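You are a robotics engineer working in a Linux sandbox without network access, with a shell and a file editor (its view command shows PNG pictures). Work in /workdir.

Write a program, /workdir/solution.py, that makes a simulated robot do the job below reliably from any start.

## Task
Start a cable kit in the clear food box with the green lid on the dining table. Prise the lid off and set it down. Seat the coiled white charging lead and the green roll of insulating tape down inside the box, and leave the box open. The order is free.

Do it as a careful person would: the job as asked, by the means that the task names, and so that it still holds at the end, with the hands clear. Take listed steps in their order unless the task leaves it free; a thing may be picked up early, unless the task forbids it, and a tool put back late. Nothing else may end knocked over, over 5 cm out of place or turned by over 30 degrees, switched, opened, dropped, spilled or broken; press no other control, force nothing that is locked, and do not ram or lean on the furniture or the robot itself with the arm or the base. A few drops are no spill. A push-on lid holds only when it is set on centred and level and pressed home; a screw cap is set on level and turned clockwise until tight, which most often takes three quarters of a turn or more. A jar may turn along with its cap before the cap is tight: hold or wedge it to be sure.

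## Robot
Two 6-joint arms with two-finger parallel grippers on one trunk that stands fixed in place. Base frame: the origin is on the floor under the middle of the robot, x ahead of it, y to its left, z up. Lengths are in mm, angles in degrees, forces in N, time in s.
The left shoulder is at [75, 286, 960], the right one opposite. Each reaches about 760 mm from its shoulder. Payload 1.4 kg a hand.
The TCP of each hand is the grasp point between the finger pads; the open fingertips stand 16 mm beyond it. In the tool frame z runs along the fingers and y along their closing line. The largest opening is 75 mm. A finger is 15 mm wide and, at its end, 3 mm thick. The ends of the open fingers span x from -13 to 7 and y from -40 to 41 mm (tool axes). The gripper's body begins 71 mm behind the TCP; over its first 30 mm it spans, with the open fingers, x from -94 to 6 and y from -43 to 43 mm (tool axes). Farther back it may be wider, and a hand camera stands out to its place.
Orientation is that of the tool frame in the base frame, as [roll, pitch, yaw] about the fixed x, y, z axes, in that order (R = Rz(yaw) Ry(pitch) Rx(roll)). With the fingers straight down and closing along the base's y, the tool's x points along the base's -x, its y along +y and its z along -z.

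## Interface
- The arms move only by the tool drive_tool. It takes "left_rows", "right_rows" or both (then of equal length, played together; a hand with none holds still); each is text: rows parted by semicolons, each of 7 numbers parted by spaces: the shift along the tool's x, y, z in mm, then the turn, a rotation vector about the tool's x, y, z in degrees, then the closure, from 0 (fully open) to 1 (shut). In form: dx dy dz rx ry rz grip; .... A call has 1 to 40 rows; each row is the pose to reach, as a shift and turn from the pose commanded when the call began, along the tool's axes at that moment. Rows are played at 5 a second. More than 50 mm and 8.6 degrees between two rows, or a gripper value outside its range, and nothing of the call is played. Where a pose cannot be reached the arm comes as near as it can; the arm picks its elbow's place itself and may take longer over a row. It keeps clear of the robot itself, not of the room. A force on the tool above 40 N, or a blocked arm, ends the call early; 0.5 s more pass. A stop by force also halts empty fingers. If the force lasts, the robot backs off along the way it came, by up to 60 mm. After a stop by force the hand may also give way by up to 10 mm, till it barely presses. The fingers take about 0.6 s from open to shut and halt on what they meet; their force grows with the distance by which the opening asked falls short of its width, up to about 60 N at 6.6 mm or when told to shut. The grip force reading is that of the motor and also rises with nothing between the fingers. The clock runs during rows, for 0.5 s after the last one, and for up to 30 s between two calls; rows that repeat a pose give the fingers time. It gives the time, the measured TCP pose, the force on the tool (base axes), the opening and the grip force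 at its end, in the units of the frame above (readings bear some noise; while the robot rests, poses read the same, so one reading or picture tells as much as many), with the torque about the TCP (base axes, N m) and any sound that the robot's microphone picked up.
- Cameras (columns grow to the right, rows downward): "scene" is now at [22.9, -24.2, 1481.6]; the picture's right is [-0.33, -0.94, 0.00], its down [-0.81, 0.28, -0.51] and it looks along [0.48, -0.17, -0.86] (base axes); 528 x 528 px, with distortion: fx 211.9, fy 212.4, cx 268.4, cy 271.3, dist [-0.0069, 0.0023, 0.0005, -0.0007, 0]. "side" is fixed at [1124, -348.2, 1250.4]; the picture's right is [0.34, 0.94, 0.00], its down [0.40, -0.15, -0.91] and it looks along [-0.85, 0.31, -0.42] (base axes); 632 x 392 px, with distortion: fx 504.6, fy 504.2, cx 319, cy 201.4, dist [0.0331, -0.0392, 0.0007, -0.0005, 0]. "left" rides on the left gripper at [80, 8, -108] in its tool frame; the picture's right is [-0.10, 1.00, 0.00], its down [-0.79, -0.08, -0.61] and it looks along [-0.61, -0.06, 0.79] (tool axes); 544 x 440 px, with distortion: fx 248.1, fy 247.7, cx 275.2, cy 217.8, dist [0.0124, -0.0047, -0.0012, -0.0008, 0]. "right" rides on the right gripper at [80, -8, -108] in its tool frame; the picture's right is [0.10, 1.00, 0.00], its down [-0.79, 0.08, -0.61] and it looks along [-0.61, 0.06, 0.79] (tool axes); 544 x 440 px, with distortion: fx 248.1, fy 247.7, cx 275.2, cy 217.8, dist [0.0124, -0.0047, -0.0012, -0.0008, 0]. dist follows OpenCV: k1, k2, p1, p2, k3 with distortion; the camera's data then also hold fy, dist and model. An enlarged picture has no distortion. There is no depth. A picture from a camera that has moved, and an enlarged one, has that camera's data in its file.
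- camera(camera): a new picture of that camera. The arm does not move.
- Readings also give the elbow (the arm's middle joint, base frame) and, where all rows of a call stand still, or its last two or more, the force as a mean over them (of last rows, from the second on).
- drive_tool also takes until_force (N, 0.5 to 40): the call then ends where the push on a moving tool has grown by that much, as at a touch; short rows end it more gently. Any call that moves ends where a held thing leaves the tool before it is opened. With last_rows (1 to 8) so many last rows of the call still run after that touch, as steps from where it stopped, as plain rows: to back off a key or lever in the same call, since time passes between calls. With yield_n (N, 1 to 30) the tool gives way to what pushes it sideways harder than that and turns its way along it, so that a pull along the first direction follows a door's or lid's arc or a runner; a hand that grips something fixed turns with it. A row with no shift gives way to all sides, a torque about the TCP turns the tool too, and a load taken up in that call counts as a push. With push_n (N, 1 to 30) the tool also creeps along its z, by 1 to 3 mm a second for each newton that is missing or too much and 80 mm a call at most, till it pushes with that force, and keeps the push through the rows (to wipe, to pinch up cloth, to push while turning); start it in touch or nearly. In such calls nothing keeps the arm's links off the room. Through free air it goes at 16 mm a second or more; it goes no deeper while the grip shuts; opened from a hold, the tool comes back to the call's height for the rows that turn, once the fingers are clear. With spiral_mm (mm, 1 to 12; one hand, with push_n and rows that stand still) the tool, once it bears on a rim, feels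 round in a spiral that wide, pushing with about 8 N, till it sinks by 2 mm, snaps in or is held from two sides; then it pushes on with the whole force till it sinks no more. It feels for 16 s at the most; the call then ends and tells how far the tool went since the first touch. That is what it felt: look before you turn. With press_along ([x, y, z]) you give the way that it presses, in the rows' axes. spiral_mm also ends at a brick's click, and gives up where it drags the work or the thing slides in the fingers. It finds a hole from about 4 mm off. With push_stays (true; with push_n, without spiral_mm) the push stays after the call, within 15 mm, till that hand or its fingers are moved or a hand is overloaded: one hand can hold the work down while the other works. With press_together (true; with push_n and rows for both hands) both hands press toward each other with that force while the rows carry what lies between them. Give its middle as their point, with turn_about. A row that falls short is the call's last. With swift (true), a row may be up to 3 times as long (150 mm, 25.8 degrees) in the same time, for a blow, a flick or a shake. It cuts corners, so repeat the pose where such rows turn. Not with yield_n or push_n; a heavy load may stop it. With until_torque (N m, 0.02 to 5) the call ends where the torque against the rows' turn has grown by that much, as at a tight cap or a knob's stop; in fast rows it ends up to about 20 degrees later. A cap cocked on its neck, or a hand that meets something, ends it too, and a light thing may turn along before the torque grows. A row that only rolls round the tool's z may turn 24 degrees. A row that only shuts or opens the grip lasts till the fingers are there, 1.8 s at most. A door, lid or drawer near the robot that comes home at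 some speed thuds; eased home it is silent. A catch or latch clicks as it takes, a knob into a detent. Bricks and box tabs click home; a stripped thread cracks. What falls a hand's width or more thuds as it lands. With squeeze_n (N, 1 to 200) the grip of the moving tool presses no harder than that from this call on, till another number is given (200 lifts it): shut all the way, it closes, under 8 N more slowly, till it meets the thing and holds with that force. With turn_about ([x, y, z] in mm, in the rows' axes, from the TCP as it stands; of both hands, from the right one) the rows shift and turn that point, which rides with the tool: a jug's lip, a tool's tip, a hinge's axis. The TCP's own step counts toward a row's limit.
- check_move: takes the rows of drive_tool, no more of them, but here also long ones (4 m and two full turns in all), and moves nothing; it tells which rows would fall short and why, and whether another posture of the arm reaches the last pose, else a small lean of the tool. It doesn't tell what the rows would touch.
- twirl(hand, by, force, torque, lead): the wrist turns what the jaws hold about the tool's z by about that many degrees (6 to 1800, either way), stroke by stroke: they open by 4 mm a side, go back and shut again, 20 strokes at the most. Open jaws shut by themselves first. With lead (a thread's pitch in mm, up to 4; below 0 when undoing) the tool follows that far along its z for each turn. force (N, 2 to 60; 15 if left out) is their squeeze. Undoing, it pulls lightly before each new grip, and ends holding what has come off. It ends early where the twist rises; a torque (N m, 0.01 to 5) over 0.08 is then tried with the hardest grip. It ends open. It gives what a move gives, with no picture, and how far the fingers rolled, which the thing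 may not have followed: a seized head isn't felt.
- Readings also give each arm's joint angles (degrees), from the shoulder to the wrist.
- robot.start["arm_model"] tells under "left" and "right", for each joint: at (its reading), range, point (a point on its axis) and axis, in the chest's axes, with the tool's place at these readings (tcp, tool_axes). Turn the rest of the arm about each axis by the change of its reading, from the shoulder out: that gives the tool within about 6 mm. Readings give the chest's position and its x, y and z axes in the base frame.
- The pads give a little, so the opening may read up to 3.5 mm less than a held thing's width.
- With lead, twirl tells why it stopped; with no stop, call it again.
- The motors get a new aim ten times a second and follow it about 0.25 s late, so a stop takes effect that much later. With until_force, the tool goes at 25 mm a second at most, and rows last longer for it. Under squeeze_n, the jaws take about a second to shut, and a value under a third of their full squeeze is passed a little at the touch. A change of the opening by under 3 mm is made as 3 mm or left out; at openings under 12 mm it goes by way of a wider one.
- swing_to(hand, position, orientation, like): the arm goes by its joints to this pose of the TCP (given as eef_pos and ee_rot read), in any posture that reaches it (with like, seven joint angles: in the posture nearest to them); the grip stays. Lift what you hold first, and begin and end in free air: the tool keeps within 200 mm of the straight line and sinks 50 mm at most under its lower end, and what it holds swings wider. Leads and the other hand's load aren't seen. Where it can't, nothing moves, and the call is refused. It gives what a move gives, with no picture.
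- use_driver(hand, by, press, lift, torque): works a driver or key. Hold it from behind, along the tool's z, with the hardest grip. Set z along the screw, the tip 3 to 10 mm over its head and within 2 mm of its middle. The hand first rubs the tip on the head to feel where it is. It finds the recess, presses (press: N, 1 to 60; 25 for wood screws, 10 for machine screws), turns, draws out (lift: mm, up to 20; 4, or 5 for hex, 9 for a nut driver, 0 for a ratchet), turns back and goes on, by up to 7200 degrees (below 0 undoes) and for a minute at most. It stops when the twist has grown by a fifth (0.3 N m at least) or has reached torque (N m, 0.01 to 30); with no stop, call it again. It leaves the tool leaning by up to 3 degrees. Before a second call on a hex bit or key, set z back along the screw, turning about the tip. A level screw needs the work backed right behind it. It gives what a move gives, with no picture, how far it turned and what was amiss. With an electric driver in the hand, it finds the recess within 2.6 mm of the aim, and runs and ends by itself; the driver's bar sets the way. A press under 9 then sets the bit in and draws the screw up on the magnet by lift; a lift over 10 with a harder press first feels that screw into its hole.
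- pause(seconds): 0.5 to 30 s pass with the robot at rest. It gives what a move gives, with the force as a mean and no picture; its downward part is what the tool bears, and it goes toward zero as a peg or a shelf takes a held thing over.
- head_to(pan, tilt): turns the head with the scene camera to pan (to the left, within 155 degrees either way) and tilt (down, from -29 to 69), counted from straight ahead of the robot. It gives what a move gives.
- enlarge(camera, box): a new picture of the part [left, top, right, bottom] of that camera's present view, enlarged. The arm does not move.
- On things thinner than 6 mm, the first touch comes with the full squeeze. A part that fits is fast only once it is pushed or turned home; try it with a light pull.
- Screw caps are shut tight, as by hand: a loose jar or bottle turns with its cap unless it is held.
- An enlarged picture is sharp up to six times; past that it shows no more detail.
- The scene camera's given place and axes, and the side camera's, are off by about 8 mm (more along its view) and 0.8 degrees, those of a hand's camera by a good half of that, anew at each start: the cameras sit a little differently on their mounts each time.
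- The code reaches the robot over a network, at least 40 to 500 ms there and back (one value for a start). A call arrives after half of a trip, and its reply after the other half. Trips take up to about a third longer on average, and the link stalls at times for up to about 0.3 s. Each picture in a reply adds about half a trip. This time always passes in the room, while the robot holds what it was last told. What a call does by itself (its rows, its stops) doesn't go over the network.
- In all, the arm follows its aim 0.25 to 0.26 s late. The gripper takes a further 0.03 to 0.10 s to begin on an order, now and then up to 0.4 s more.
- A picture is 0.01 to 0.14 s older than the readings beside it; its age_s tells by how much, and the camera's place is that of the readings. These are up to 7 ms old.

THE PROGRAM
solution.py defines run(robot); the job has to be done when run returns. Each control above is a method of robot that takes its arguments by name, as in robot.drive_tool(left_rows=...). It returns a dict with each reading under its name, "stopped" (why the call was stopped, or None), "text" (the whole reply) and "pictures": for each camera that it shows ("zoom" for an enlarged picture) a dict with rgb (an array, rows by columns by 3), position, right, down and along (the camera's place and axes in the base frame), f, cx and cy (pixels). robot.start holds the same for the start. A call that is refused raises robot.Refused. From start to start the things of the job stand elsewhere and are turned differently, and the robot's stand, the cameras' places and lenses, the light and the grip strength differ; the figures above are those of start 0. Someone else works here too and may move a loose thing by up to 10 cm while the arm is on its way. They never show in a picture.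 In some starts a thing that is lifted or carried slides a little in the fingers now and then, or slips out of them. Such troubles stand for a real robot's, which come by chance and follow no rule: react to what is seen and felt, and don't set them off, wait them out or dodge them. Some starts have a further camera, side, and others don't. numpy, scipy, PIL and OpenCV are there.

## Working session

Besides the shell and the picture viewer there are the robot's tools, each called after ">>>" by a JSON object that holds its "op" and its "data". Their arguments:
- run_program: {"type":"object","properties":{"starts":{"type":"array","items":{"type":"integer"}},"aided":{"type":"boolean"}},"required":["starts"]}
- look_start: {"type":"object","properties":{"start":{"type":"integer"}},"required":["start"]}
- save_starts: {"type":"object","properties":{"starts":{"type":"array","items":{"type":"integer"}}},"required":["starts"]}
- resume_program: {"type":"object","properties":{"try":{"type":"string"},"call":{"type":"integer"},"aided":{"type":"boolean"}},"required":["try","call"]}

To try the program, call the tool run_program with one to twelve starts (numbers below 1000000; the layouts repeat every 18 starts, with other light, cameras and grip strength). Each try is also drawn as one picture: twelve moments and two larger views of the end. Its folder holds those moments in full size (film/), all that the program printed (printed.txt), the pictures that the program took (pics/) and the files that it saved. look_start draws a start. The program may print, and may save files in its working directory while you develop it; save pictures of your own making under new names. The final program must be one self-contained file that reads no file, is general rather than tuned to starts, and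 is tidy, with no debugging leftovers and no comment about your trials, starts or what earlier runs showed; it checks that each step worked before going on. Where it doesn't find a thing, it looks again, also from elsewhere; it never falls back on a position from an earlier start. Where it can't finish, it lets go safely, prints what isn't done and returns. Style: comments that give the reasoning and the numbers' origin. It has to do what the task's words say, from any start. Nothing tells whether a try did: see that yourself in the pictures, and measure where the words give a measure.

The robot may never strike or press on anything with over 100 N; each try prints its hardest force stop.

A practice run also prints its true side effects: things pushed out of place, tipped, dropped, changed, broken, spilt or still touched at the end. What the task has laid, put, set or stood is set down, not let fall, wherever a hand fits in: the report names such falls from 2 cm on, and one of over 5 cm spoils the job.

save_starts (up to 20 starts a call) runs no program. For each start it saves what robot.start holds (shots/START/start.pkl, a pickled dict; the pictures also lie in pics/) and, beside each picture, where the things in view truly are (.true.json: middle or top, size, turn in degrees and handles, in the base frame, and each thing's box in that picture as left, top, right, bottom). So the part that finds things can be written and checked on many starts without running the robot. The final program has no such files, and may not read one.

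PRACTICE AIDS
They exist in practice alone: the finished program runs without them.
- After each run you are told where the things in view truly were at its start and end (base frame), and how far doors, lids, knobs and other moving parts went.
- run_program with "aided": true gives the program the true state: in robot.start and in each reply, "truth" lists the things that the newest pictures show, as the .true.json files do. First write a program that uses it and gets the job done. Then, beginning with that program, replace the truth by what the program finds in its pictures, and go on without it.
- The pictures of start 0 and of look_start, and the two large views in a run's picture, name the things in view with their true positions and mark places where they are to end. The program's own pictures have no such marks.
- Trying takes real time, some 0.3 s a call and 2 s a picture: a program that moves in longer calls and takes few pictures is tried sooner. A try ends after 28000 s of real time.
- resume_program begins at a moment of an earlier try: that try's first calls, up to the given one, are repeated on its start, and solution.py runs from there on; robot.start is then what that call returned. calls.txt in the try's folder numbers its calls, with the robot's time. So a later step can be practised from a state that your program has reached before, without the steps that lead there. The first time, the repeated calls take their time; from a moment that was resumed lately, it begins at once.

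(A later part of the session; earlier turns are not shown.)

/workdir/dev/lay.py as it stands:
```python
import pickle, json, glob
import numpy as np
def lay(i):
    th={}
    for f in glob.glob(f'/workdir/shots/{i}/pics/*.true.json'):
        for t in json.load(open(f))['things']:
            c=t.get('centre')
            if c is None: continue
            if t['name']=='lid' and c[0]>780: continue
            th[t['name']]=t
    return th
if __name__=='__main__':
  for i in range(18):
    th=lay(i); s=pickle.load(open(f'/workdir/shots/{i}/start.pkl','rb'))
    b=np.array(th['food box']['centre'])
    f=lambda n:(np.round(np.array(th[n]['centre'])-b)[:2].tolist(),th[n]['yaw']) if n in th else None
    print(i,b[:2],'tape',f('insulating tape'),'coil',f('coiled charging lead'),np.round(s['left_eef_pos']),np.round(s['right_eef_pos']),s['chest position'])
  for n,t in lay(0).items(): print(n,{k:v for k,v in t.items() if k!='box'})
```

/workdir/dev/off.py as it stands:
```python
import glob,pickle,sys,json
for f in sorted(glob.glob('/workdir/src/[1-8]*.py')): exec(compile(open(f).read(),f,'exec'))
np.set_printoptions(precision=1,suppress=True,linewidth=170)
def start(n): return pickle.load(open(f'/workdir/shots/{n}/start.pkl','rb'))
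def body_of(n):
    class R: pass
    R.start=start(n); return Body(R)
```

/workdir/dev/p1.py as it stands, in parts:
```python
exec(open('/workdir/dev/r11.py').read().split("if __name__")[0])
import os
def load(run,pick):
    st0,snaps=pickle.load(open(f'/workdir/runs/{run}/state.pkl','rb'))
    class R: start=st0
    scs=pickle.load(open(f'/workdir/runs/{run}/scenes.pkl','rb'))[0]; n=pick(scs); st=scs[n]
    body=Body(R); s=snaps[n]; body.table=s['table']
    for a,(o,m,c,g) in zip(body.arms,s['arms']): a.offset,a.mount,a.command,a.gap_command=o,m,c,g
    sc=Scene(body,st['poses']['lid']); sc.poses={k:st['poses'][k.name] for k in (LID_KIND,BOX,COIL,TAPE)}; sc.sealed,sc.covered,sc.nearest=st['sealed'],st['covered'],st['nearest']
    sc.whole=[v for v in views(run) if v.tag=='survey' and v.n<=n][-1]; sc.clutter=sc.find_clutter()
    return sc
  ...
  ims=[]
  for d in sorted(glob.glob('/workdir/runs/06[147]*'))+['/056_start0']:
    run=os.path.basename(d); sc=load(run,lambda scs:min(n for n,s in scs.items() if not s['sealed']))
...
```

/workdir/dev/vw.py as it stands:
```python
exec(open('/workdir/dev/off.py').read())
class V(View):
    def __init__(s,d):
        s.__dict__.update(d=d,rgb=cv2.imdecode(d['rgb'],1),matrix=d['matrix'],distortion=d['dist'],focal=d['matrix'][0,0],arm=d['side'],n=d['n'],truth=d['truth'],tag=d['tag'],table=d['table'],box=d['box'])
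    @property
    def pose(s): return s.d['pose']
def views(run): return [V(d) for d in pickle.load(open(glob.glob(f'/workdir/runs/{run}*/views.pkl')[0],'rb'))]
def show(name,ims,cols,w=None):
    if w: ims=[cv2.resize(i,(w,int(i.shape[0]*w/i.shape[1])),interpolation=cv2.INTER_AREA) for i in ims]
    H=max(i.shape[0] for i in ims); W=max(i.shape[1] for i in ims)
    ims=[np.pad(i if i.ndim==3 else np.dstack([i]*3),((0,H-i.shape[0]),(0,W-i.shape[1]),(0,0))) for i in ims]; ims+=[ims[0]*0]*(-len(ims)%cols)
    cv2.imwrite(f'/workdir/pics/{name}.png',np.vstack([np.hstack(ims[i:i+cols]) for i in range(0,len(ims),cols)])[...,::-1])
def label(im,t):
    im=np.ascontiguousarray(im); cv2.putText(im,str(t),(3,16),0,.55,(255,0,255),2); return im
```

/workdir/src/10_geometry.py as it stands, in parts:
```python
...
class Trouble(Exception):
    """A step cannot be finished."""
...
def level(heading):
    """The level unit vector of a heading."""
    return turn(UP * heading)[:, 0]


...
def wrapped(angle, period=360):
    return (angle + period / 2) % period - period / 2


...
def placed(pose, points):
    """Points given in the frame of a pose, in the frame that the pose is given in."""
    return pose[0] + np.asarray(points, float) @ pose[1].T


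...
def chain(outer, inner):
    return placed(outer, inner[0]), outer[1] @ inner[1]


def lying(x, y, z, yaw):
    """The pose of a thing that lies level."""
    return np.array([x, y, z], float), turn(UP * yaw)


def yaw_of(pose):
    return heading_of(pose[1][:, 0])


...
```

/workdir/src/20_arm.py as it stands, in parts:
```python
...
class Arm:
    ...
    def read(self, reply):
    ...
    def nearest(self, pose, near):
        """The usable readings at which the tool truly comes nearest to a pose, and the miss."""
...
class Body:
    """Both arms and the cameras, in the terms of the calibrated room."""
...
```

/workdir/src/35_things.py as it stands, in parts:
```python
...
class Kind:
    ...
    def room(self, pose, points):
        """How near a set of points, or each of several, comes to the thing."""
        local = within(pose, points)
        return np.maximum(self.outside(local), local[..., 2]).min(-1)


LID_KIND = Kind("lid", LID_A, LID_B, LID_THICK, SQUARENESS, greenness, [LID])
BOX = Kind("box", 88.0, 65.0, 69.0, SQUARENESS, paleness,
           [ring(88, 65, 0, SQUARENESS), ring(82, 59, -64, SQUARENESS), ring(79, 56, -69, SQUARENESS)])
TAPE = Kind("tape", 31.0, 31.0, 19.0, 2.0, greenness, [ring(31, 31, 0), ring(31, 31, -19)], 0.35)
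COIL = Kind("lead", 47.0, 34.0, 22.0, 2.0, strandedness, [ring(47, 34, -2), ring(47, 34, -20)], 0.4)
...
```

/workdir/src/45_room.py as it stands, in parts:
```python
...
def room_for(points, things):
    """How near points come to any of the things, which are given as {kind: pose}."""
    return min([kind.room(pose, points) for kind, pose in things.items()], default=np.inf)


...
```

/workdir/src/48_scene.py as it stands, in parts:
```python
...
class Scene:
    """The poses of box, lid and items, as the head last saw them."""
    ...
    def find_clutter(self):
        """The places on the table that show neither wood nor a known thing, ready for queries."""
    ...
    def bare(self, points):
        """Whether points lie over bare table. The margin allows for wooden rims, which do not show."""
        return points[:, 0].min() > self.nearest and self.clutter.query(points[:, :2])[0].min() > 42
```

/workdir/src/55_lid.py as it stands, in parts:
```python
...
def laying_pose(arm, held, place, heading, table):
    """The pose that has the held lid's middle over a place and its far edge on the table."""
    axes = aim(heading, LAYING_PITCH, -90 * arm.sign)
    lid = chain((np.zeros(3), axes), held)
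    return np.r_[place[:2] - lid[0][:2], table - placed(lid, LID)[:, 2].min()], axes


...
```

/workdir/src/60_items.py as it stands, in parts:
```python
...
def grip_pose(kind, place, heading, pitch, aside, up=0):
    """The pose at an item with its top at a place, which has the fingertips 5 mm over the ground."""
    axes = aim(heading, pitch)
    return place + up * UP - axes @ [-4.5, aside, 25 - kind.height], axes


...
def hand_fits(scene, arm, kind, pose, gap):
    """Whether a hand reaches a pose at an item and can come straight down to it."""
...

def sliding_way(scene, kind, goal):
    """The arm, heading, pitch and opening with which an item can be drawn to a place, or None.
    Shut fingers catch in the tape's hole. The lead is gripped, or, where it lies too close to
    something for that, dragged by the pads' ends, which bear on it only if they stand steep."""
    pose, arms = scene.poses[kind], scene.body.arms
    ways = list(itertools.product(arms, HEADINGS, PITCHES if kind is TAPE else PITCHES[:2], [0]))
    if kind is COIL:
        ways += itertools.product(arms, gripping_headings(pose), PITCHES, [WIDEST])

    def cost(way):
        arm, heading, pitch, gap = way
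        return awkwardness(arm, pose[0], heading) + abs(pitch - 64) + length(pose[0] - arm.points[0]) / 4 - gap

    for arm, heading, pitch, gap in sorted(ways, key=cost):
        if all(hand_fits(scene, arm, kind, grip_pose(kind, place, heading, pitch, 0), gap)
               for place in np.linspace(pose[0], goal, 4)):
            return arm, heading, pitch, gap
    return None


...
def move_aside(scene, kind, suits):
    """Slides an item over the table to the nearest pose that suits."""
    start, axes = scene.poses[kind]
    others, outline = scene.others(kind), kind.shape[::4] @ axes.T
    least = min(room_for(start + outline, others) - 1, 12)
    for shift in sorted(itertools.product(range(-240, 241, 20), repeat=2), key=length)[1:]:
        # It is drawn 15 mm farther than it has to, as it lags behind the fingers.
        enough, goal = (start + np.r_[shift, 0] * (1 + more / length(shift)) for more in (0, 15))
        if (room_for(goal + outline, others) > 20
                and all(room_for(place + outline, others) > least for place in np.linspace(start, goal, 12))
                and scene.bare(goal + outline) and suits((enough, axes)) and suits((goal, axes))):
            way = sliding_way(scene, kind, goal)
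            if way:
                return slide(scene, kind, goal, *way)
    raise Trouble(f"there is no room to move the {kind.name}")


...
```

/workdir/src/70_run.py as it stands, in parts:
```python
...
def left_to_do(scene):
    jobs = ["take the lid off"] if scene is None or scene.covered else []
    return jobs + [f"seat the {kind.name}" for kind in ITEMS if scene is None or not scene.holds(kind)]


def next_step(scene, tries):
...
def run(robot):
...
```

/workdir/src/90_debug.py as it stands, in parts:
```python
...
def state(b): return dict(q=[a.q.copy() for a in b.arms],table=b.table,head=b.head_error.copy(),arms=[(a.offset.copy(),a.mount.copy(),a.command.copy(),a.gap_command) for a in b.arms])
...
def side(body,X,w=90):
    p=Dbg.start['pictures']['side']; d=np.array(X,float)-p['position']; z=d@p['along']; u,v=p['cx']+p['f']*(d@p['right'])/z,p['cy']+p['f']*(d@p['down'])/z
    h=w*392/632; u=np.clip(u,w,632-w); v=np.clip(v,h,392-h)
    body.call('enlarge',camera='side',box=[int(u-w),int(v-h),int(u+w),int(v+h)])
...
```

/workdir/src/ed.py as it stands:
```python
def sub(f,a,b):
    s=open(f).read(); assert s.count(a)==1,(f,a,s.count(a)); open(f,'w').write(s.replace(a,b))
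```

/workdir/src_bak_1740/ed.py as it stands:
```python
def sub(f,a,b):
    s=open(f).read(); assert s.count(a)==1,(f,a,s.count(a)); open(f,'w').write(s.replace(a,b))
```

```bash
cd /workdir; python3 dev/lay.py; cat dev/r11.py | head -40; ls runs | tail -32
```

```text
0 [530. -50.] tape ([0.0, 157.0], -125.0) coil ([-6.0, -269.0], -144.0) [ 264.   66. 1021.] [ 296. -161. 1024.] [-0.0, -0.1, 960.1]
1 [530.   0.] tape ([33.0, 191.0], -39.0) coil ([59.0, -289.0], 52.0) [ 253.  101. 1021.] [ 303. -142. 1021.] [-0.0, 0.1, 960.0]
2 [480. -50.] tape ([88.0, 214.0], 135.0) coil ([114.0, -241.0], 135.0) [ 265.   66. 1022.] [ 303. -141. 1020.] [-0.1, 0.1, 960.1]
3 [530. -50.] tape ([49.0, 126.0], 140.0) coil ([-59.0, -231.0], -86.0) [ 266.   65. 1021.] [ 295. -156. 1020.] [-0.1, -0.0, 960.0]
4 [530.  50.] tape ([-30.0, 202.0], -52.0) coil ([117.0, -281.0], -40.0) [ 287.  173. 1020.] [ 259.  -88. 1021.] [0.0, -0.3, 960.1]
5 [530.  50.] tape ([-25.0, 149.0], 36.0) coil ([-18.0, -132.0], 33.0) [ 301.  141. 1021.] [ 258.  -87. 1021.] [-0.1, 0.1, 960.0]
6 [530.  50.] tape ([-48.0, 137.0], -99.0) coil ([4.0, -151.0], 180.0) [ 287.  172. 1021.] [ 260.  -81. 1021.] [-0.2, -0.1, 960.0]
7 [480.  50.] tape ([21.0, 241.0], 7.0) coil ([60.0, -181.0], 87.0) [ 273.  192. 1020.] [ 263.  -70. 1020.] [-0.0, 0.1, 959.9]
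8 [480. -50.] tape ([12.0, 189.0], -121.0) coil ([111.0, -157.0], -133.0) [ 258.   90. 1021.] [ 284. -176. 1021.] [-0.1, 0.1, 960.0]
9 [480.  50.] tape ([-62.0, 296.0], -42.0) coil ([134.0, -207.0], -96.0) [ 298.  151. 1021.] [ 262.  -75. 1021.] [-0.1, -0.1, 959.9]
10 [530.   0.] tape ([-76.0, 127.0], -132.0) coil ([-51.0, -248.0], -130.0) [ 257.   93. 1021.] [ 254. -102. 1020.] [-0.0, 0.1, 959.9]
11 [480.   0.] tape ([-95.0, 220.0], 174.0) coil ([-31.0, -195.0], 92.0) [ 247.  111. 1022.] [ 255.  -98. 1020.] [0.2, -0.1, 959.8]
12 [530. -50.] tape ([92.0, 156.0], 129.0) coil ([-85.0, -182.0], -52.0) [ 254.  102. 1020.] [ 288. -168. 1020.] [-0.1, 0.2, 959.8]
13 [530. -50.] tape ([35.0, 221.0], -175.0) coil ([76.0, -129.0], -2.0) [ 251.  111. 1020.] [ 299. -148. 1020.] [-0.0, 0.1, 960.0]
14 [480.  50.] tape ([-88.0, 150.0], 81.0) coil ([65.0, -156.0], 52.0) [ 282.  180. 1020.] [ 264.  -67. 1021.] [-0.2, 0.0, 960.1]
15 [580. -50.] tape ([51.0, 142.0], 151.0) coil ([90.0, -206.0], -110.0) [ 260.   78. 1021.] [ 249. -109. 1021.] [0.0, 0.1, 960.1]
16 [580. -50.] tape ([89.0, 172.0], 103.0) coil ([11.0, -311.0], 162.0) [ 267.   61. 1021.] [ 276. -188. 1020.] [0.1, 0.0, 959.9]
17 [530.   0.] tape ([-7.0, 185.0], -114.0) coil ([169.0, -151.0], 129.0) [ 303.  138. 1021.] [ 253.  -99. 1020.] [-0.0, -0.0, 960.1]
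food box {'name': 'food box', 'centre': [530.0, -50.0, 795.0], 'size': [176.0, 130.0, 69.0], 'yaw': 0.0, 'tilt': 0, 'foot_top_z': [760.0, 829.0]}
coiled charging lead {'name': 'coiled charging lead', 'centre': [524.0, -319.0, 771.0], 'size': [68.0, 65.0, 22.0], 'yaw': -144.0, 'tilt': 0, 'foot_top_z': [760.0, 782.0]}
insulating tape {'name': 'insulating tape', 'centre': [530.0, 107.0, 769.0], 'size': [62.0, 62.0, 19.0], 'yaw': -125.0, 'tilt': 0, 'foot_top_z': [760.0, 779.0]}
lid {'name': 'lid', 'centre': [530.0, -50.0, 828.0], 'size': [187.0, 138.0, 10.0], 'yaw': 0.0, 'tilt': 0, 'foot_top_z': [823.0, 833.0]}
exec(open('/workdir/dev/vw.py').read())
import time
NM={TAPE:'insulating tape',COIL:'coiled charging lead',BOX:'food box'}
def tp(v,k):
    t=v.truth[NM[k]]; return lying(*t['centre'][:2],760+k.height,t['yaw']+90*(k is COIL))
def draw(v,k,pose,im=None,col=(255,0,0)):
    im=v.rgb.copy() if im is None else im
    cv2.polylines(im,[(cv2.convexHull(v.pixels(placed(pose,k.shape)).astype(np.float32))*16).astype(np.int32)],True,col,1,cv2.LINE_AA,4); return im
def crop(v,im,pose,r=90):
    u,w=np.clip(v.pixels(pose[0]-8*UP).astype(int),0,500); im=np.pad(im,((r,r+100),(r,r+100),(0,0))); return im[w:w+2*r,u:u+2*r]
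if __name__=='__main__':
  ims=[]
  for s in range(18,30):
    vs=views(f'048_start{s}'); o=[]
    for k in (TAPE,COIL):
        t0=time.time(); f=spot(vs[0],k,np.array([560,0,760+k.height]),480); t=tp(vs[0],k)
        o.append(' '.join(f'{c:.3f}@{length(p[0]-t[0]):.0f}' for c,p in f[:3])+' %.1fs'%(time.time()-t0))
    print(s,' | '.join(o))
    o=[]
    for v,k in zip(vs[1:],[TAPE,COIL]*3):
        t=tp(v,k); f=spot(v,k,t[0]+[10,-10,0],50)
        if not f: o.append('none'); continue
        p,sh=fit_edges(v,k,f[0][1],[8,8,10 if v.arm else 1,3 if v.arm else .5,3 if v.arm else .5,15])
        o.append(f'{f[0][0]:.2f} {length(p[0]-f[0][1][0]):.0f} {sh:.2f}'+(f' y{wrapped(yaw_of(p)-yaw_of(t),180):.0f}' if k is COIL else ''))
        ims.append(label(crop(v,draw(v,k,p),p),s))
    print('    ',' | '.join(o))
  show('t',ims,12)
061_start42
062_start17
063_start17
064_start43
064_start44
064_start45
064_start46
064_start47
064_start48
065_start11
065_start14
065_start16
065_start17
065_start20
065_start7
065_start8
065_start9
066_start48
067_start41
067_start49
067_start50
067_start51
067_start52
067_start53
068_start53
069_start53
070_start41
070_start53
070_start54
070_start55
070_start56
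070_start71
```

```bash
cd /workdir; cat dev/vw.py; cat > dev/p2.py <<'EOF'
exec(open('/workdir/dev/p1.py').read().split("if __name__")[0].replace("exec(open('/workdir/dev/r11.py').read().split(\"",''),{}) if False else None
exec(open('/workdir/dev/r11.py').read().split("if __name__")[0])
import os
def load(run):
    st0,snaps=pickle.load(open(f'/workdir/runs/{run}/state.pkl','rb'))
    class R: start=st0
    scs=pickle.load(open(f'/workdir/runs/{run}/scenes.pkl','rb'))[0]; n=min(scs); st=scs[n]
    body=Body(R); s=snaps[n]; body.table=s['table']
    for a,(o,m,c,g) in zip(body.arms,s['arms']): a.offset,a.mount,a.command,a.gap_command=o,m,c,g
    sc=Scene(body,st['poses']['lid']); sc.poses={k:st['poses'][k.name] for k in (LID_KIND,BOX,COIL,TAPE)}; sc.nearest=st['nearest']
    sc.whole=[v for v in views(run) if v.tag=='survey' and v.n<=n][-1]; sc.clutter=sc.find_clutter()
    return sc
LOG=[]
def prise(body,lid,arm,slant):
    LOG.append(f'prise{arm.side[0]}{slant[0]}'); sc.poses[BOX]=lying(*sc.poses[BOX][0],yaw_of(sc.poses[BOX])+3*arm.sign); sc.poses[LID_KIND]=lying(*lid[0],yaw_of(sc.poses[BOX])); return True
def take_lid_off(scene,arm,heading,held,laying):
    p=chain(laying_pose(arm,held,*laying,scene.body.table),held); scene.poses[LID_KIND]=lying(*p[0][:2],scene.body.table+9,yaw_of(p)); scene.covered=False
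    LOG.append(f'lid{arm.side[0]}{heading}{(p[0]-scene.poses[BOX][0])[:2].round()}')
def slide(scene,kind,goal,arm,heading,pitch,gap):
    LOG.append(f'slide-{kind.name}{(goal-scene.poses[kind][0])[:2].round()}{arm.side[0]}p{pitch}g{gap:.0f}'); scene.poses[kind]=(goal+np.r_[rng.normal(0,3,2),0],scene.poses[kind][1])
def pack(scene,kind,seat,heading,pitch):
    LOG.append(f'pack-{kind.name}{seat.arm.side[0]}w{seat.worth:.0f}p{seat.pitch}'); scene.poses[kind]=lying(*seat.place,seat.heading if kind is TAPE else seat.heading+wrapped(yaw_of(scene.poses[kind])-heading,180))
runs=[os.path.basename(d) for d in sorted(glob.glob('/workdir/runs/06[147]*')+glob.glob('/workdir/runs/070*'))]
for seed in range(int(sys.argv[1]),int(sys.argv[2]),int(sys.argv[3]) if len(sys.argv)>3 else 1):
    rng=np.random.default_rng(seed); run=runs[rng.integers(len(runs))]; sc=load(run); box=sc.poses[BOX]
    for k,lo,hi in ((TAPE,(-100,110),(100,300)),(COIL,(-100,-320),(170,-120))):
        while True:
            d=rng.uniform(lo,hi)
            if rng.random()<0.4: d=d+level(rng.uniform(0,360))[:2]*rng.uniform(50,100)
            p=lying(*(box[0][:2]+d),sc.body.table+k.height,rng.uniform(0,180)); o=placed(p,k.shape)
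            if room_for(o,{BOX:box})>8 and d[0]>-115 and (d[0]<0 or sc.clutter.query(o[:,:2])[0].min()>10): break
        sc.poses[k]=p
    desc=f"{seed} {run[9:]} box {box[0][:2].round()} tape {(sc.poses[TAPE][0]-box[0])[:2].round()} coil {(sc.poses[COIL][0]-box[0])[:2].round()} {yaw_of(sc.poses[COIL]):.0f}"
    LOG.clear(); tries=collections.Counter(); t=time.process_time(); worst=0; res='OK'
    for step in range(14):
        if not left_to_do(sc): break
        t0=time.process_time()
        try: next_step(sc,tries)
        except Trouble as e:
            LOG.append(f'!{e}')
            if LOG.count(f'!{e}')>2: res='FAIL'; break
        finally: worst=max(worst,time.process_time()-t0)
    else: res='LONG'
    print(res,desc,'%.0fs'%worst,' '.join(LOG),flush=True)
EOF
sed -i 1d dev/p2.py
(timeout 540 python3 dev/p2.py 0 120 2 > /tmp/mc0.txt 2>&1 &) ; OMP_NUM_THREADS=1 timeout 540 python3 dev/p2.py 1 120 2 > /tmp/mc1.txt 2>&1; sleep 5; cat /tmp/mc0.txt /tmp/mc1.txt | cut -c1-260 | sort -k2 -n
```

```text
exec(open('/workdir/dev/off.py').read())
class V(View):
    def __init__(s,d):
        s.__dict__.update(d=d,rgb=cv2.imdecode(d['rgb'],1),matrix=d['matrix'],distortion=d['dist'],focal=d['matrix'][0,0],arm=d['side'],n=d['n'],truth=d['truth'],tag=d['tag'],table=d['table'],box=d['box'])
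    @property
    def pose(s): return s.d['pose']
def views(run): return [V(d) for d in pickle.load(open(glob.glob(f'/workdir/runs/{run}*/views.pkl')[0],'rb'))]
def show(name,ims,cols,w=None):
    if w: ims=[cv2.resize(i,(w,int(i.shape[0]*w/i.shape[1])),interpolation=cv2.INTER_AREA) for i in ims]
    H=max(i.shape[0] for i in ims); W=max(i.shape[1] for i in ims)
    ims=[np.pad(i if i.ndim==3 else np.dstack([i]*3),((0,H-i.shape[0]),(0,W-i.shape[1]),(0,0))) for i in ims]; ims+=[ims[0]*0]*(-len(ims)%cols)
    cv2.imwrite(f'/workdir/pics/{name}.png',np.vstack([np.hstack(ims[i:i+cols]) for i in range(0,len(ims),cols)])[...,::-1])
def label(im,t):
    im=np.ascontiguousarray(im); cv2.putText(im,str(t),(3,16),0,.55,(255,0,255),2); return im
OK 0 54 box [542. -45.] tape [ 46. 213.] coil [-107. -207.] 155 3s prisel51 lidl90[180. 120.] pack-leadrw35p68 pack-tapelw35p68
OK 1 48 box [540. -52.] tape [ 90. 137.] coil [  14. -154.] 99 4s priser51 lidl90[  0. 240.] pack-leadrw35p68 pack-tapelw34p60
OK 2 54 box [542. -45.] tape [-110.  214.] coil [ -85. -265.] 101 3s slide-tape[71. 71.]lp68g0 prisel51 lidl90[ 80. 200.] pack-leadrw35p68 pack-tapelw35p68
OK 3 53 box [533.   7.] tape [-53. 262.] coil [  12. -280.] 70 4s prisel51 lidl90[120. 180.] pack-leadrw30p52 pack-tapelw35p68
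OK 4 53 box [533.   8.] tape [-51. 253.] coil [ -53. -146.] 162 3s slide-tape[ 0. 35.]lp68g0 prisel51 lidl90[ 80. 200.] pack-leadlw34p60 pack-tapelw35p68
OK 5 52 box [580. -51.] tape [127. 231.] coil [ -88. -310.] 117 10s prisel51 lidr82[  60. -180.] pack-leadrw28p60 slide-tape[-35.   0.]lp44g0 pack-tapelw25p60
OK 6 47 box [491. -13.] tape [ 50. 174.] coil [  77. -154.] 2 3s prisel51 lidl90[200. 120.] pack-leadrw35p68 pack-tapelw35p68
OK 7 56 box [467. -58.] tape [ 50. 346.] coil [ 122. -161.] 55 3s prisel51 lidl90[180. 120.] pack-leadrw35p68 pack-tapelw35p68
OK 8 53 box [533.   8.] tape [ 97. 171.] coil [  63. -186.] 43 3s prisel51 lidl90[  0. 260.] pack-leadrw30p52 pack-tapelw35p68
OK 9 47 box [491. -13.] tape [-43. 225.] coil [ 147. -148.] 5 3s priser51 lidl90[120. 180.] pack-leadrw34p60 pack-tapelw35p68
OK 10 41 box [531.  51.] tape [ 68. 191.] coil [  -9. -205.] 149 3s prisel51 lidr90[ 160. -160.] pack-leadlw32p52 pack-tapelw32p68
OK 11 39 box [526. -49.] tape [ 58. 302.] coil [ -65. -130.] 66 4s prisel51 lidr86[ 100. -180.] pack-leadrw35p68 pack-tapelw35p68
OK 12 50 box [478.  45.] tape [ 53. 196.] coil [ -69. -141.] 1 3s prisel51 lidr90[ 120. -180.] pack-leadrw35p68 pack-tapelw35p68
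OK 13 55 box [537.  -1.] tape [157. 309.] coil [ -99. -138.] 52 8s prisel51 lidl90[  0. 180.] pack-leadrw29p60 pack-tapelw34p60
OK 14 39 box [526. -49.] tape [-28. 244.] coil [  48. -168.] 84 3s prisel51 lidl90[120. 180.] pack-leadrw35p68 pack-tapelw35p68
OK 15 56 box [467. -58.] tape [ 12. 151.] coil [  -7. -229.] 141 3s prisel51 lidl90[180. 120.] pack-leadrw35p68 pack-taperw35p68
OK 16 41 box [532.  52.] tape [ 71. 118.] coil [  88. -289.] 173 4s prisel51 lidl90[  0. 240.] pack-leadrw29p52 pack-tapelw35p68
OK 17 53 box [533.   8.] tape [-53. 284.] coil [  96. -187.] 1 4s prisel51 lidl90[ 80. 200.] pack-leadrw30p52 pack-tapelw35p68
OK 18 55 box [537.  -1.] tape [120. 149.] coil [  22. -145.] 163 5s prisel51 lidl90[  0. 220.] pack-leadrw29p60 pack-tapelw34p60
OK 19 50 box [478.  45.] tape [ 53. 242.] coil [  45. -258.] 167 3s prisel51 lidl90[200. 100.] pack-leadrw35p68 pack-tapelw35p68
OK 20 55 box [537.  -1.] tape [ -8. 133.] coil [ -81. -300.] 125 4s prisel51 lidr90[  60. -200.] pack-leadrw29p60 pack-tapelw35p68
OK 21 44 box [479. -46.] tape [-46. 172.] coil [ -70. -128.] 35 2s slide-tape[ 53. -27.]lp68g0 prisel51 lidl90[180. 120.] pack-leadrw35p68 pack-taperw35p68
OK 22 41 box [531.  51.] tape [-60. 127.] coil [ 167. -150.] 9 3s priser51 lidr90[   0. -200.] pack-leadrw31p52 pack-tapelw35p68
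OK 23 17 box [532.   7.] tape [-56. 246.] coil [  -6. -307.] 54 2s priser51 lidl90[100. 180.] pack-leadrw32p52 pack-tapelw34p68
OK 24 46 box [533.  -0.] tape [-19. 219.] coil [  50. -236.] 128 2s priser51 lidl90[180. 120.] pack-leadrw35p68 pack-tapelw35p68
OK 25 41 box [532.  52.] tape [-40. 152.] coil [ 123. -391.] 64 4s priser51 lidr90[   0. -180.] pack-leadrw31p52 pack-tapelw35p68
OK 26 54 box [542. -45.] tape [-53. 123.] coil [  -7. -213.] 91 3s priser56 lidl90[100. 180.] pack-leadrw35p68 pack-tapelw35p68
OK 27 17 box [532.   7.] tape [-60. 166.] coil [ -51. -148.] 54 3s slide-tape[75.  0.]lp68g0 prisel51 lidr90[ 120. -180.] pack-leadrw34p60 pack-tapelw35p68
OK 29 56 box [467. -58.] tape [ 36. 246.] coil [  22. -394.] 177 3s prisel51 lidl90[180. 120.] pack-leadrw35p68 pack-tapelw35p68
OK 31 49 box [535. -67.] tape [-86. 238.] coil [ -25. -318.] 106 3s priser51 lidl90[ 60. 160.] pack-leadrw35p68 pack-tapelw35p68
OK 33 55 box [537.  -1.] tape [-44. 247.] coil [  47. -280.] 44 3s priser51 lidl90[100. 180.] pack-leadrw31p52 pack-tapelw35p68
OK 35 38 box [469. -56.] tape [ -8. 288.] coil [-100. -229.] 146 2s prisel51 lidl90[100. 180.] pack-leadrw35p68 pack-tapelw35p68
OK 37 39 box [526. -49.] tape [ 32. 123.] coil [  73. -329.] 51 3s prisel51 lidl90[200. 100.] pack-leadrw35p68 pack-tapelw35p68
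OK 39 71 box [531.   6.] tape [-54. 289.] coil [  90. -204.] 102 4s prisel51 lidl90[ 60. 200.] slide-lead[-31. -31.]rp68g0 pack-leadrw33p60 pack-tapelw35p68
OK 41 51 box [586. -46.] tape [ 54. 134.] coil [  -6. -218.] 61 2s prisel51 lidl90[  0. 260.] pack-leadrw25p60 pack-tapelw27p60
OK 43 41 box [532.  52.] tape [-91. 114.] coil [-103. -135.] 172 3s slide-tape[115.  23.]lp68g0 prisel51 lidr90[  80. -180.] pack-leadlw35p68 pack-tapelw35p68
OK 45 56 box [467. -58.] tape [  6. 255.] coil [ 110. -161.] 74 3s prisel51 lidl90[180. 120.] pack-leadrw35p68 pack-tapelw35p68
OK 47 38 box [469. -56.] tape [115. 185.] coil [ 132. -307.] 100 2s prisel51 lidr86[   0. -180.] pack-leadrw35p68 pack-tapelw35p68
OK 49 37 box [535.  -3.] tape [ 19. 184.] coil [ -96. -165.] 92 4s prisel51 lidr90[  80. -180.] pack-leadrw34p60 pack-tapelw35p68
OK 51 46 box [533.  -0.] tape [ 47. 190.] coil [ 114. -289.] 73 4s prisel51 lidl90[180. 120.] pack-leadrw33p52 pack-tapelw35p68
OK 53 41 box [531.  51.] tape [ 44. 173.] coil [  80. -156.] 180 4s prisel51 lidl90[200. 120.] pack-leadrw29p52 pack-tapelw35p68
OK 55 71 box [531.   6.] tape [-13. 155.] coil [ 156. -306.] 61 3s priser51 lidr90[   0. -180.] slide-lead[-35.   0.]rp36g75 pack-leadrw32p52 pack-tapelw35p68
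OK 57 37 box [535.  -3.] tape [-52. 306.] coil [ 124. -193.] 171 4s prisel51 lidl90[ 80. 200.] pack-leadrw34p60 pack-tapelw35p68
```

```bash
cd /workdir; export OMP_NUM_THREADS=1 OPENBLAS_NUM_THREADS=1; (time timeout -s INT 120 python3 dev/p2.py 28 29) > /tmp/mc0.txt 2>&1 & (time timeout -s INT 120 python3 dev/p2.py 59 60) > /tmp/mc1.txt 2>&1; wait; tail -30 /tmp/mc0.txt /tmp/mc1.txt | cut -c1-250; uptime
```

```text
 18:11:57 up 13:42,  0 users,  load average: 1.96, 1.79, 1.20tail: option used in invalid context -- 3
```

```bash
cut -c1-250 /tmp/mc0.txt; cut -c1-250 /tmp/mc1.txt
```

```text
Traceback (most recent call last):
  File "/workdir/dev/p2.py", line 37, in <module>
    try: next_step(sc,tries)
         ~~~~~~~~~^^^^^^^^^^
  File "/workdir/src/70_run.py", line 46, in next_step
    work_on_item(scene, next(kind for kind in ITEMS if not scene.holds(kind)), tries)
    ~~~~~~~~~~~~^^^^^^^^^^^^^^^^^^^^^^^^^^^^^^^^^^^^^^^^^^^^^^^^^^^^^^^^^^^^^^^^^^^^^
  File "/workdir/src/60_items.py", line 288, in work_on_item
    return move_aside(scene, kind, lambda pose: packing_way(scene, kind, pose, ways, slack))
  File "/workdir/src/60_items.py", line 262, in move_aside
    way = sliding_way(scene, kind, goal)
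  File "/workdir/src/60_items.py", line 225, in sliding_way
    if all(hand_fits(scene, arm, kind, grip_pose(kind, place, heading, pitch, 0), gap)
       ~~~^^^^^^^^^^^^^^^^^^^^^^^^^^^^^^^^^^^^^^^^^^^^^^^^^^^^^^^^^^^^^^^^^^^^^^^^^^^^
  File "/workdir/src/60_items.py", line 225, in <genexpr>
    if all(hand_fits(scene, arm, kind, grip_pose(kind, place, heading, pitch, 0), gap)
           ~~~~~~~~~^^^^^^^^^^^^^^^^^^^^^^^^^^^^^^^^^^^^^^^^^^^^^^^^^^^^^^^^^^^^^^^^^^
  File "/workdir/src/60_items.py", line 36, in hand_fits
    return room > CLEAR and arm.reaches(pose) and arm.reaches((pose[0] + 30 * UP, pose[1]))
                            ~~~~~~~~~~~^^^^^^
  File "/workdir/src/20_arm.py", line 83, in reaches
    return self.nearest(pose, self.zero)[1] < 0.5
           ~~~~~~~~~~~~^^^^^^^^^^^^^^^^^
  File "/workdir/src/20_arm.py", line 72, in nearest
    q, miss = self.solve(pose, near, self.offset, low, high)
              ~~~~~~~~~~^^^^^^^^^^^^^^^^^^^^^^^^^^^^^^^^^^^^
  File "/workdir/src/20_arm.py", line 58, in solve
    J = np.r_[np.radians(J[:3]), J[3:] * MM_PER_DEGREE]
        ~~~~~^^^^^^^^^^^^^^^^^^^^^^^^^^^^^^^^^^^^^^^^^^
KeyboardInterrupt

real	2m0.184s
user	1m57.057s
sys	0m0.193s
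Traceback (most recent call last):
  File "/workdir/dev/p2.py", line 37, in <module>
    try: next_step(sc,tries)
         ~~~~~~~~~^^^^^^^^^^
  File "/workdir/src/70_run.py", line 46, in next_step
    work_on_item(scene, next(kind for kind in ITEMS if not scene.holds(kind)), tries)
    ~~~~~~~~~~~~^^^^^^^^^^^^^^^^^^^^^^^^^^^^^^^^^^^^^^^^^^^^^^^^^^^^^^^^^^^^^^^^^^^^^
  File "/workdir/src/60_items.py", line 288, in work_on_item
    return move_aside(scene, kind, lambda pose: packing_way(scene, kind, pose, ways, slack))
  File "/workdir/src/60_items.py", line 261, in move_aside
    and scene.bare(goal + outline) and suits((enough, axes)) and suits((goal, axes))):
                                       ~~~~~^^^^^^^^^^^^^^^^
  File "/workdir/src/60_items.py", line 288, in <lambda>
    return move_aside(scene, kind, lambda pose: packing_way(scene, kind, pose, ways, slack))
                                                ~~~~~~~~~~~^^^^^^^^^^^^^^^^^^^^^^^^^^^^^^^^
  File "/workdir/src/60_items.py", line 108, in packing_way
    heading = picking_heading(scene, seat.arm, kind, pose, pitch, seat.aside, seat.heading)
  File "/workdir/src/60_items.py", line 51, in picking_heading
    return next((h for h in headings if abs(h - toward) < 160 and hand_fits(
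  File "/workdir/src/60_items.py", line 51, in <genexpr>
    return next((h for h in headings if abs(h - toward) < 160 and hand_fits(
                                                                  ~~~~~~~~~^
  File "/workdir/src/60_items.py", line 36, in hand_fits
    return room > CLEAR and arm.reaches(pose) and arm.reaches((pose[0] + 30 * UP, pose[1]))
                            ~~~~~~~~~~~^^^^^^
  File "/workdir/src/20_arm.py", line 83, in reaches
    return self.nearest(pose, self.zero)[1] < 0.5
           ~~~~~~~~~~~~^^^^^^^^^^^^^^^^^
  File "/workdir/src/20_arm.py", line 72, in nearest
    q, miss = self.solve(pose, near, self.offset, low, high)
              ~~~~~~~~~~^^^^^^^^^^^^^^^^^^^^^^^^^^^^^^^^^^^^
  File "/workdir/src/20_arm.py", line 62, in solve
    step = np.linalg.solve(A.T @ A + 0.01 * np.eye(6), A.T @ error)
KeyboardInterrupt

real	2m0.264s
user	1m56.728s
sys	0m0.152s
```

```bash
cd /workdir/src; python3 - <<'EOF'
from ed import sub
sub('60_items.py','''def sliding_way(scene, kind, goal):
    """The arm, heading, pitch and opening with which an item can be drawn to a place, or None.
    Shut fingers catch in the tape's hole. The lead is gripped, or, where it lies too close to
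    something for that, dragged by the pads' ends, which bear on it only if they stand steep."""
''','''def slides_over(scene, kind, places, arm, heading, pitch, gap):
    return all(hand_fits(scene, arm, kind, grip_pose(kind, place, heading, pitch, 0), gap) for place in places)


def sliding_ways(scene, kind):
    """The arms, headings, pitches and openings with which an item can be drawn away, the best first.
    Shut fingers catch in the tape's hole. The lead is gripped, or, where it lies too close to
    something for that, dragged by the pads' ends, which bear on it only if they stand steep."""
''')
sub('60_items.py','''    for arm, heading, pitch, gap in sorted(ways, key=cost):
        if all(hand_fits(scene, arm, kind, grip_pose(kind, place, heading, pitch, 0), gap)
               for place in np.linspace(pose[0], goal, 4)):
            return arm, heading, pitch, gap
    return None
''','''    return [way for way in sorted(ways, key=cost) if slides_over(scene, kind, [pose[0]], *way)]
''')
sub('60_items.py','''    start, axes = scene.poses[kind]
    others, outline''','''    ways = sliding_ways(scene, kind)
    if not ways:
        raise Trouble(f"the {kind.name} is out of reach")
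    start, axes = scene.poses[kind]
    others, outline''')
sub('60_items.py','''        if (room_for(goal + outline, others) > 20
                and all(room_for(place + outline, others) > least for place in np.linspace(start, goal, 12))
                and scene.bare(goal + outline) and suits((enough, axes)) and suits((goal, axes))):
            way = sliding_way(scene, kind, goal)
            if way:
                return slide(scene, kind, goal, *way)
''','''        track = np.linspace(goal, start, 12, endpoint=False)
        if (room_for(goal + outline, others) > 20 and scene.bare(goal + outline)
                and room_for(track[:, None] + outline, others).min() > least):
            way = next((way for way in ways if slides_over(scene, kind, track[::4], *way)), None)
            if way and suits((enough, axes)) and suits((goal, axes)):
                return slide(scene, kind, goal, *way)
''')
sub('45_room.py','''    return min([kind.room(pose, points) for kind, pose in things.items()], default=np.inf)''','''    return min([kind.room(pose, points).min() for kind, pose in things.items()], default=np.inf)''')
sub('60_items.py','room_for(track[:, None] + outline, others).min() > least','room_for(track[:, None] + outline, others) > least')
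EOF
cd ..; python3 - <<'EOF'
exec(open('/workdir/dev/p2.py').read().split("LOG=[]")[0])
sc=load('070_start53'); a=sc.body.right
print(a.points,a.axes,a.tool[0],a.zero,a.low,a.high)
import time
for pose in (grip_pose(COIL,np.array([600,-200,782.]),0,60,0),grip_pose(COIL,np.array([800,-200,782.]),0,60,0)):
    t=time.time(); print(a.nearest(pose,a.zero),time.time()-t)
EOF
```

```text
[[  59.9 -300.   919.1]
 [  77.3 -290.2  960. ]
 [ 129.6 -260.9 1217.1]
 [ 346.4 -139.5 1261. ]
 [ 381.  -120.1 1187.1]
 [ 346.8 -139.6 1151.7]] [[ 0.   0.   1. ]
 [-0.5  0.9  0. ]
 [-0.5  0.9  0. ]
 [-0.5  0.9  0. ]
 [-0.9 -0.5 -0. ]
 [ 0.  -0.  -1. ]] [ 303.5 -140.4 1020.4] [29.3 13.1 80.6 86.1 90.4 29. ] [-148.  -88.    2.  -88.    2. -118.] [173. 118. 175.  88. 178. 118.]
(array([12.2, 53.6, 74.5, 22.7, 98.4, 10.9]), 0.0014105747940019507) 0.009676933288574219
(array([ 8.6, 88.2, 28. , -3.7, 95.2,  6.6]), 19.643868711383647) 0.02653360366821289
```

```bash
cd /workdir; export OMP_NUM_THREADS=1 OPENBLAS_NUM_THREADS=1; (timeout 560 python3 dev/p2.py 28 400 2 > /tmp/mc0.txt 2>&1 &) ; timeout 560 python3 dev/p2.py 59 400 2 > /tmp/mc1.txt 2>&1; sleep 3; cat /tmp/mc0.txt /tmp/mc1.txt | wc -l;  cat /tmp/mc0.txt /tmp/mc1.txt | grep -E "^(FAIL|LONG)|!|slide-lead|[1-9][0-9]+s " | cut -c1-300 | sort -k2 -n
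```

```text
160
FAIL 28 51 box [586. -46.] tape [140. 276.] coil [ 157. -213.] 59 4s prisel51 lidl90[  0. 180.] !the lead is out of reach !the lead is out of reach !the lead is out of reach
OK 34 37 box [535.  -3.] tape [ 74. 156.] coil [ 113. -144.] 94 5s prisel51 lidl90[  0. 280.] slide-lead[-55.   0.]rp60g0 pack-leadrw34p60 pack-tapelw35p68
FAIL 59 41 box [531.  51.] tape [ 88. 186.] coil [ 163. -299.] 77 5s prisel51 lidr90[   0. -180.] !the lead is out of reach !the lead is out of reach !the lead is out of reach
FAIL 75 51 box [586. -46.] tape [-69. 236.] coil [ 103. -135.] 156 3s priser51 lidl86[100. 180.] !the lead is out of reach !the lead is out of reach !the lead is out of reach
FAIL 82 53 box [533.   8.] tape [ 71. 151.] coil [ 208. -292.] 93 4s prisel51 lidr90[   0. -180.] !the lead is out of reach !the lead is out of reach !the lead is out of reach
OK 86 56 box [467. -58.] tape [-35. 238.] coil [   3. -128.] 156 3s priser51 lidl90[120. 160.] slide-lead[  0. -35.]rp68g0 pack-leadrw35p68 pack-tapelw35p68
OK 94 37 box [535.  -3.] tape [ 28. 303.] coil [ 139. -259.] 90 11s prisel51 lidl90[180. 160.] slide-lead[-75.   0.]rp60g0 pack-leadrw34p60 pack-tapelw35p68
FAIL 100 41 box [531.  51.] tape [ 98. 152.] coil [ 210. -190.] 113 5s prisel51 lidr90[   0. -180.] !the lead is out of reach !the lead is out of reach !the lead is out of reach
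FAIL 108 17 box [532.   7.] tape [ 30. 186.] coil [ 141. -232.] 96 4s prisel51 lidl90[180. 120.] !the lead is out of reach !the lead is out of reach !the lead is out of reach
OK 111 48 box [540. -52.] tape [-66. 206.] coil [ -71. -160.] 44 3s slide-lead[95.  0.]rp68g75 priser51 lidl90[100. 180.] pack-leadrw35p68 pack-tapelw35p68
FAIL 113 43 box [482.  56.] tape [-70. 138.] coil [ 252. -197.] 88 6s priser51 lidr90[   0. -180.] !the lead is out of reach !the lead is out of reach !the lead is out of reach
FAIL 124 55 box [537.  -1.] tape [ 57. 294.] coil [ 153. -284.] 80 4s prisel51 lidr90[   0. -180.] !the lead is out of reach !the lead is out of reach !the lead is out of reach
OK 135 48 box [540. -52.] tape [-44. 281.] coil [ -50. -138.] 157 3s slide-lead[75.  0.]rp68g0 priser51 lidl90[ 80. 180.] pack-leadrw35p68 pack-tapelw35p68
FAIL 138 51 box [586. -46.] tape [ 57. 216.] coil [ 132. -150.] 65 4s prisel51 lidl90[  0. 340.] !the lead is out of reach !the lead is out of reach !the lead is out of reach
OK 142 17 box [532.   7.] tape [-79. 233.] coil [ 103. -215.] 100 6s priser51 lidl90[ 80. 180.] slide-lead[-55.   0.]rp60g0 pack-leadrw32p52 pack-tapelw35p68
OK 150 41 box [532.  52.] tape [ 52. 179.] coil [  99. -245.] 88 5s prisel51 lidl90[200. 140.] slide-lead[-35.   0.]rp68g0 pack-leadrw29p52 pack-tapelw35p68
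OK 153 52 box [580. -51.] tape [  9. 131.] coil [ 156. -243.] 166 4s prisel51 lidl90[180. 140.] slide-lead[-55.   0.]rp44g75 pack-leadrw28p60 pack-tapelw25p60
OK 167 41 box [531.  51.] tape [ 50. 153.] coil [  98. -209.] 99 7s prisel51 lidl90[200. 100.] slide-lead[-55.   0.]rp60g0 pack-leadrw29p52 pack-tapelw35p68
OK 174 45 box [482.  53.] tape [ 66. 285.] coil [  46. -126.] 152 3s prisel51 lidl90[180. 200.] slide-lead[  0. -35.]rp68g0 pack-leadrw35p68 pack-tapelw35p68
FAIL 176 42 box [526.  57.] tape [-70. 287.] coil [ 170. -305.] 126 3s prisel51 lidr90[   0. -180.] !the lead is out of reach !the lead is out of reach !the lead is out of reach
OK 179 71 box [531.   6.] tape [ 82. 236.] coil [ 137. -241.] 78 10s prisel51 lidl90[  0. 340.] slide-lead[-55.   0.]rp60g0 pack-leadrw33p60 pack-tapelw35p68
OK 185 43 box [482.  56.] tape [-19. 232.] coil [ -10. -122.] 162 2s prisel51 lidl86[180. 120.] slide-lead[  0. -35.]rp68g0 pack-leadrw35p68 pack-tapelw35p68
OK 209 52 box [580. -51.] tape [ 73. 307.] coil [ 146. -379.] 8 4s prisel51 lidr82[   0. -180.] slide-lead[-55.   0.]rp44g75 pack-leadrw28p60 pack-tapelw25p60
OK 219 39 box [526. -49.] tape [-41. 264.] coil [ 109. -374.] 88 8s prisel51 lidl90[120. 180.] slide-lead[-55.   0.]rp60g0 pack-leadrw35p68 pack-tapelw35p68
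```

```bash
cd /workdir; cat > dev/q1.py <<'EOF'
exec(open('/workdir/dev/r11.py').read().split("if __name__")[0])
ims=[]
for r,a,b in (('070_start53',107,122),('070_start55',101,125)):
  for v in views(r):
    if a<=v.n<=b and v.arm:
        t=v.truth['coiled charging lead']; print(v.n,v.tag,t,v.d['gap'])
        ims.append(label(v.rgb.copy(),v.n))
show('t',ims,3,544)
EOF
python3 dev/q1.py
```

```text
110 close_in {'name': 'coiled charging lead', 'centre': [699.0, -151.0, 771.0], 'size': [68.0, 65.0, 22.0], 'yaw': 129.0, 'tilt': 0, 'foot_top_z': [760.0, 782.0]} 75.1
113 close_in {'name': 'coiled charging lead', 'centre': [699.0, -151.0, 771.0], 'size': [68.0, 65.0, 22.0], 'yaw': 129.0, 'tilt': 0, 'foot_top_z': [760.0, 782.0]} 75.1
117 close_in {'name': 'coiled charging lead', 'centre': [699.0, -151.0, 771.0], 'size': [68.0, 65.0, 22.0], 'yaw': 129.0, 'tilt': 0, 'foot_top_z': [760.0, 782.0]} 75.1
104 close_in {'name': 'coiled charging lead', 'centre': [589.0, -289.0, 771.0], 'size': [68.0, 65.0, 22.0], 'yaw': 52.0, 'tilt': 0, 'foot_top_z': [760.0, 782.0]} 74.4
107 close_in {'name': 'coiled charging lead', 'centre': [589.0, -289.0, 771.0], 'size': [68.0, 65.0, 22.0], 'yaw': 52.0, 'tilt': 0, 'foot_top_z': [760.0, 782.0]} 74.4
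112 close_in {'name': 'coiled charging lead', 'centre': [589.0, -289.0, 771.0], 'size': [68.0, 65.0, 22.0], 'yaw': 52.0, 'tilt': 0, 'foot_top_z': [760.0, 782.0]} 74.4
117 held_item {'name': 'coiled charging lead', 'centre': [583.0, -290.0, 780.0], 'size': [68.0, 65.0, 22.0], 'yaw': 53.0, 'tilt': 2, 'foot_top_z': [768.0, 793.0]} 65.0
120 held_item {'name': 'coiled charging lead', 'centre': [551.0, -11.0, 860.0], 'size': [68.0, 65.0, 22.0], 'yaw': 163.0, 'tilt': 2, 'foot_top_z': [847.0, 873.0]} 65.0
```

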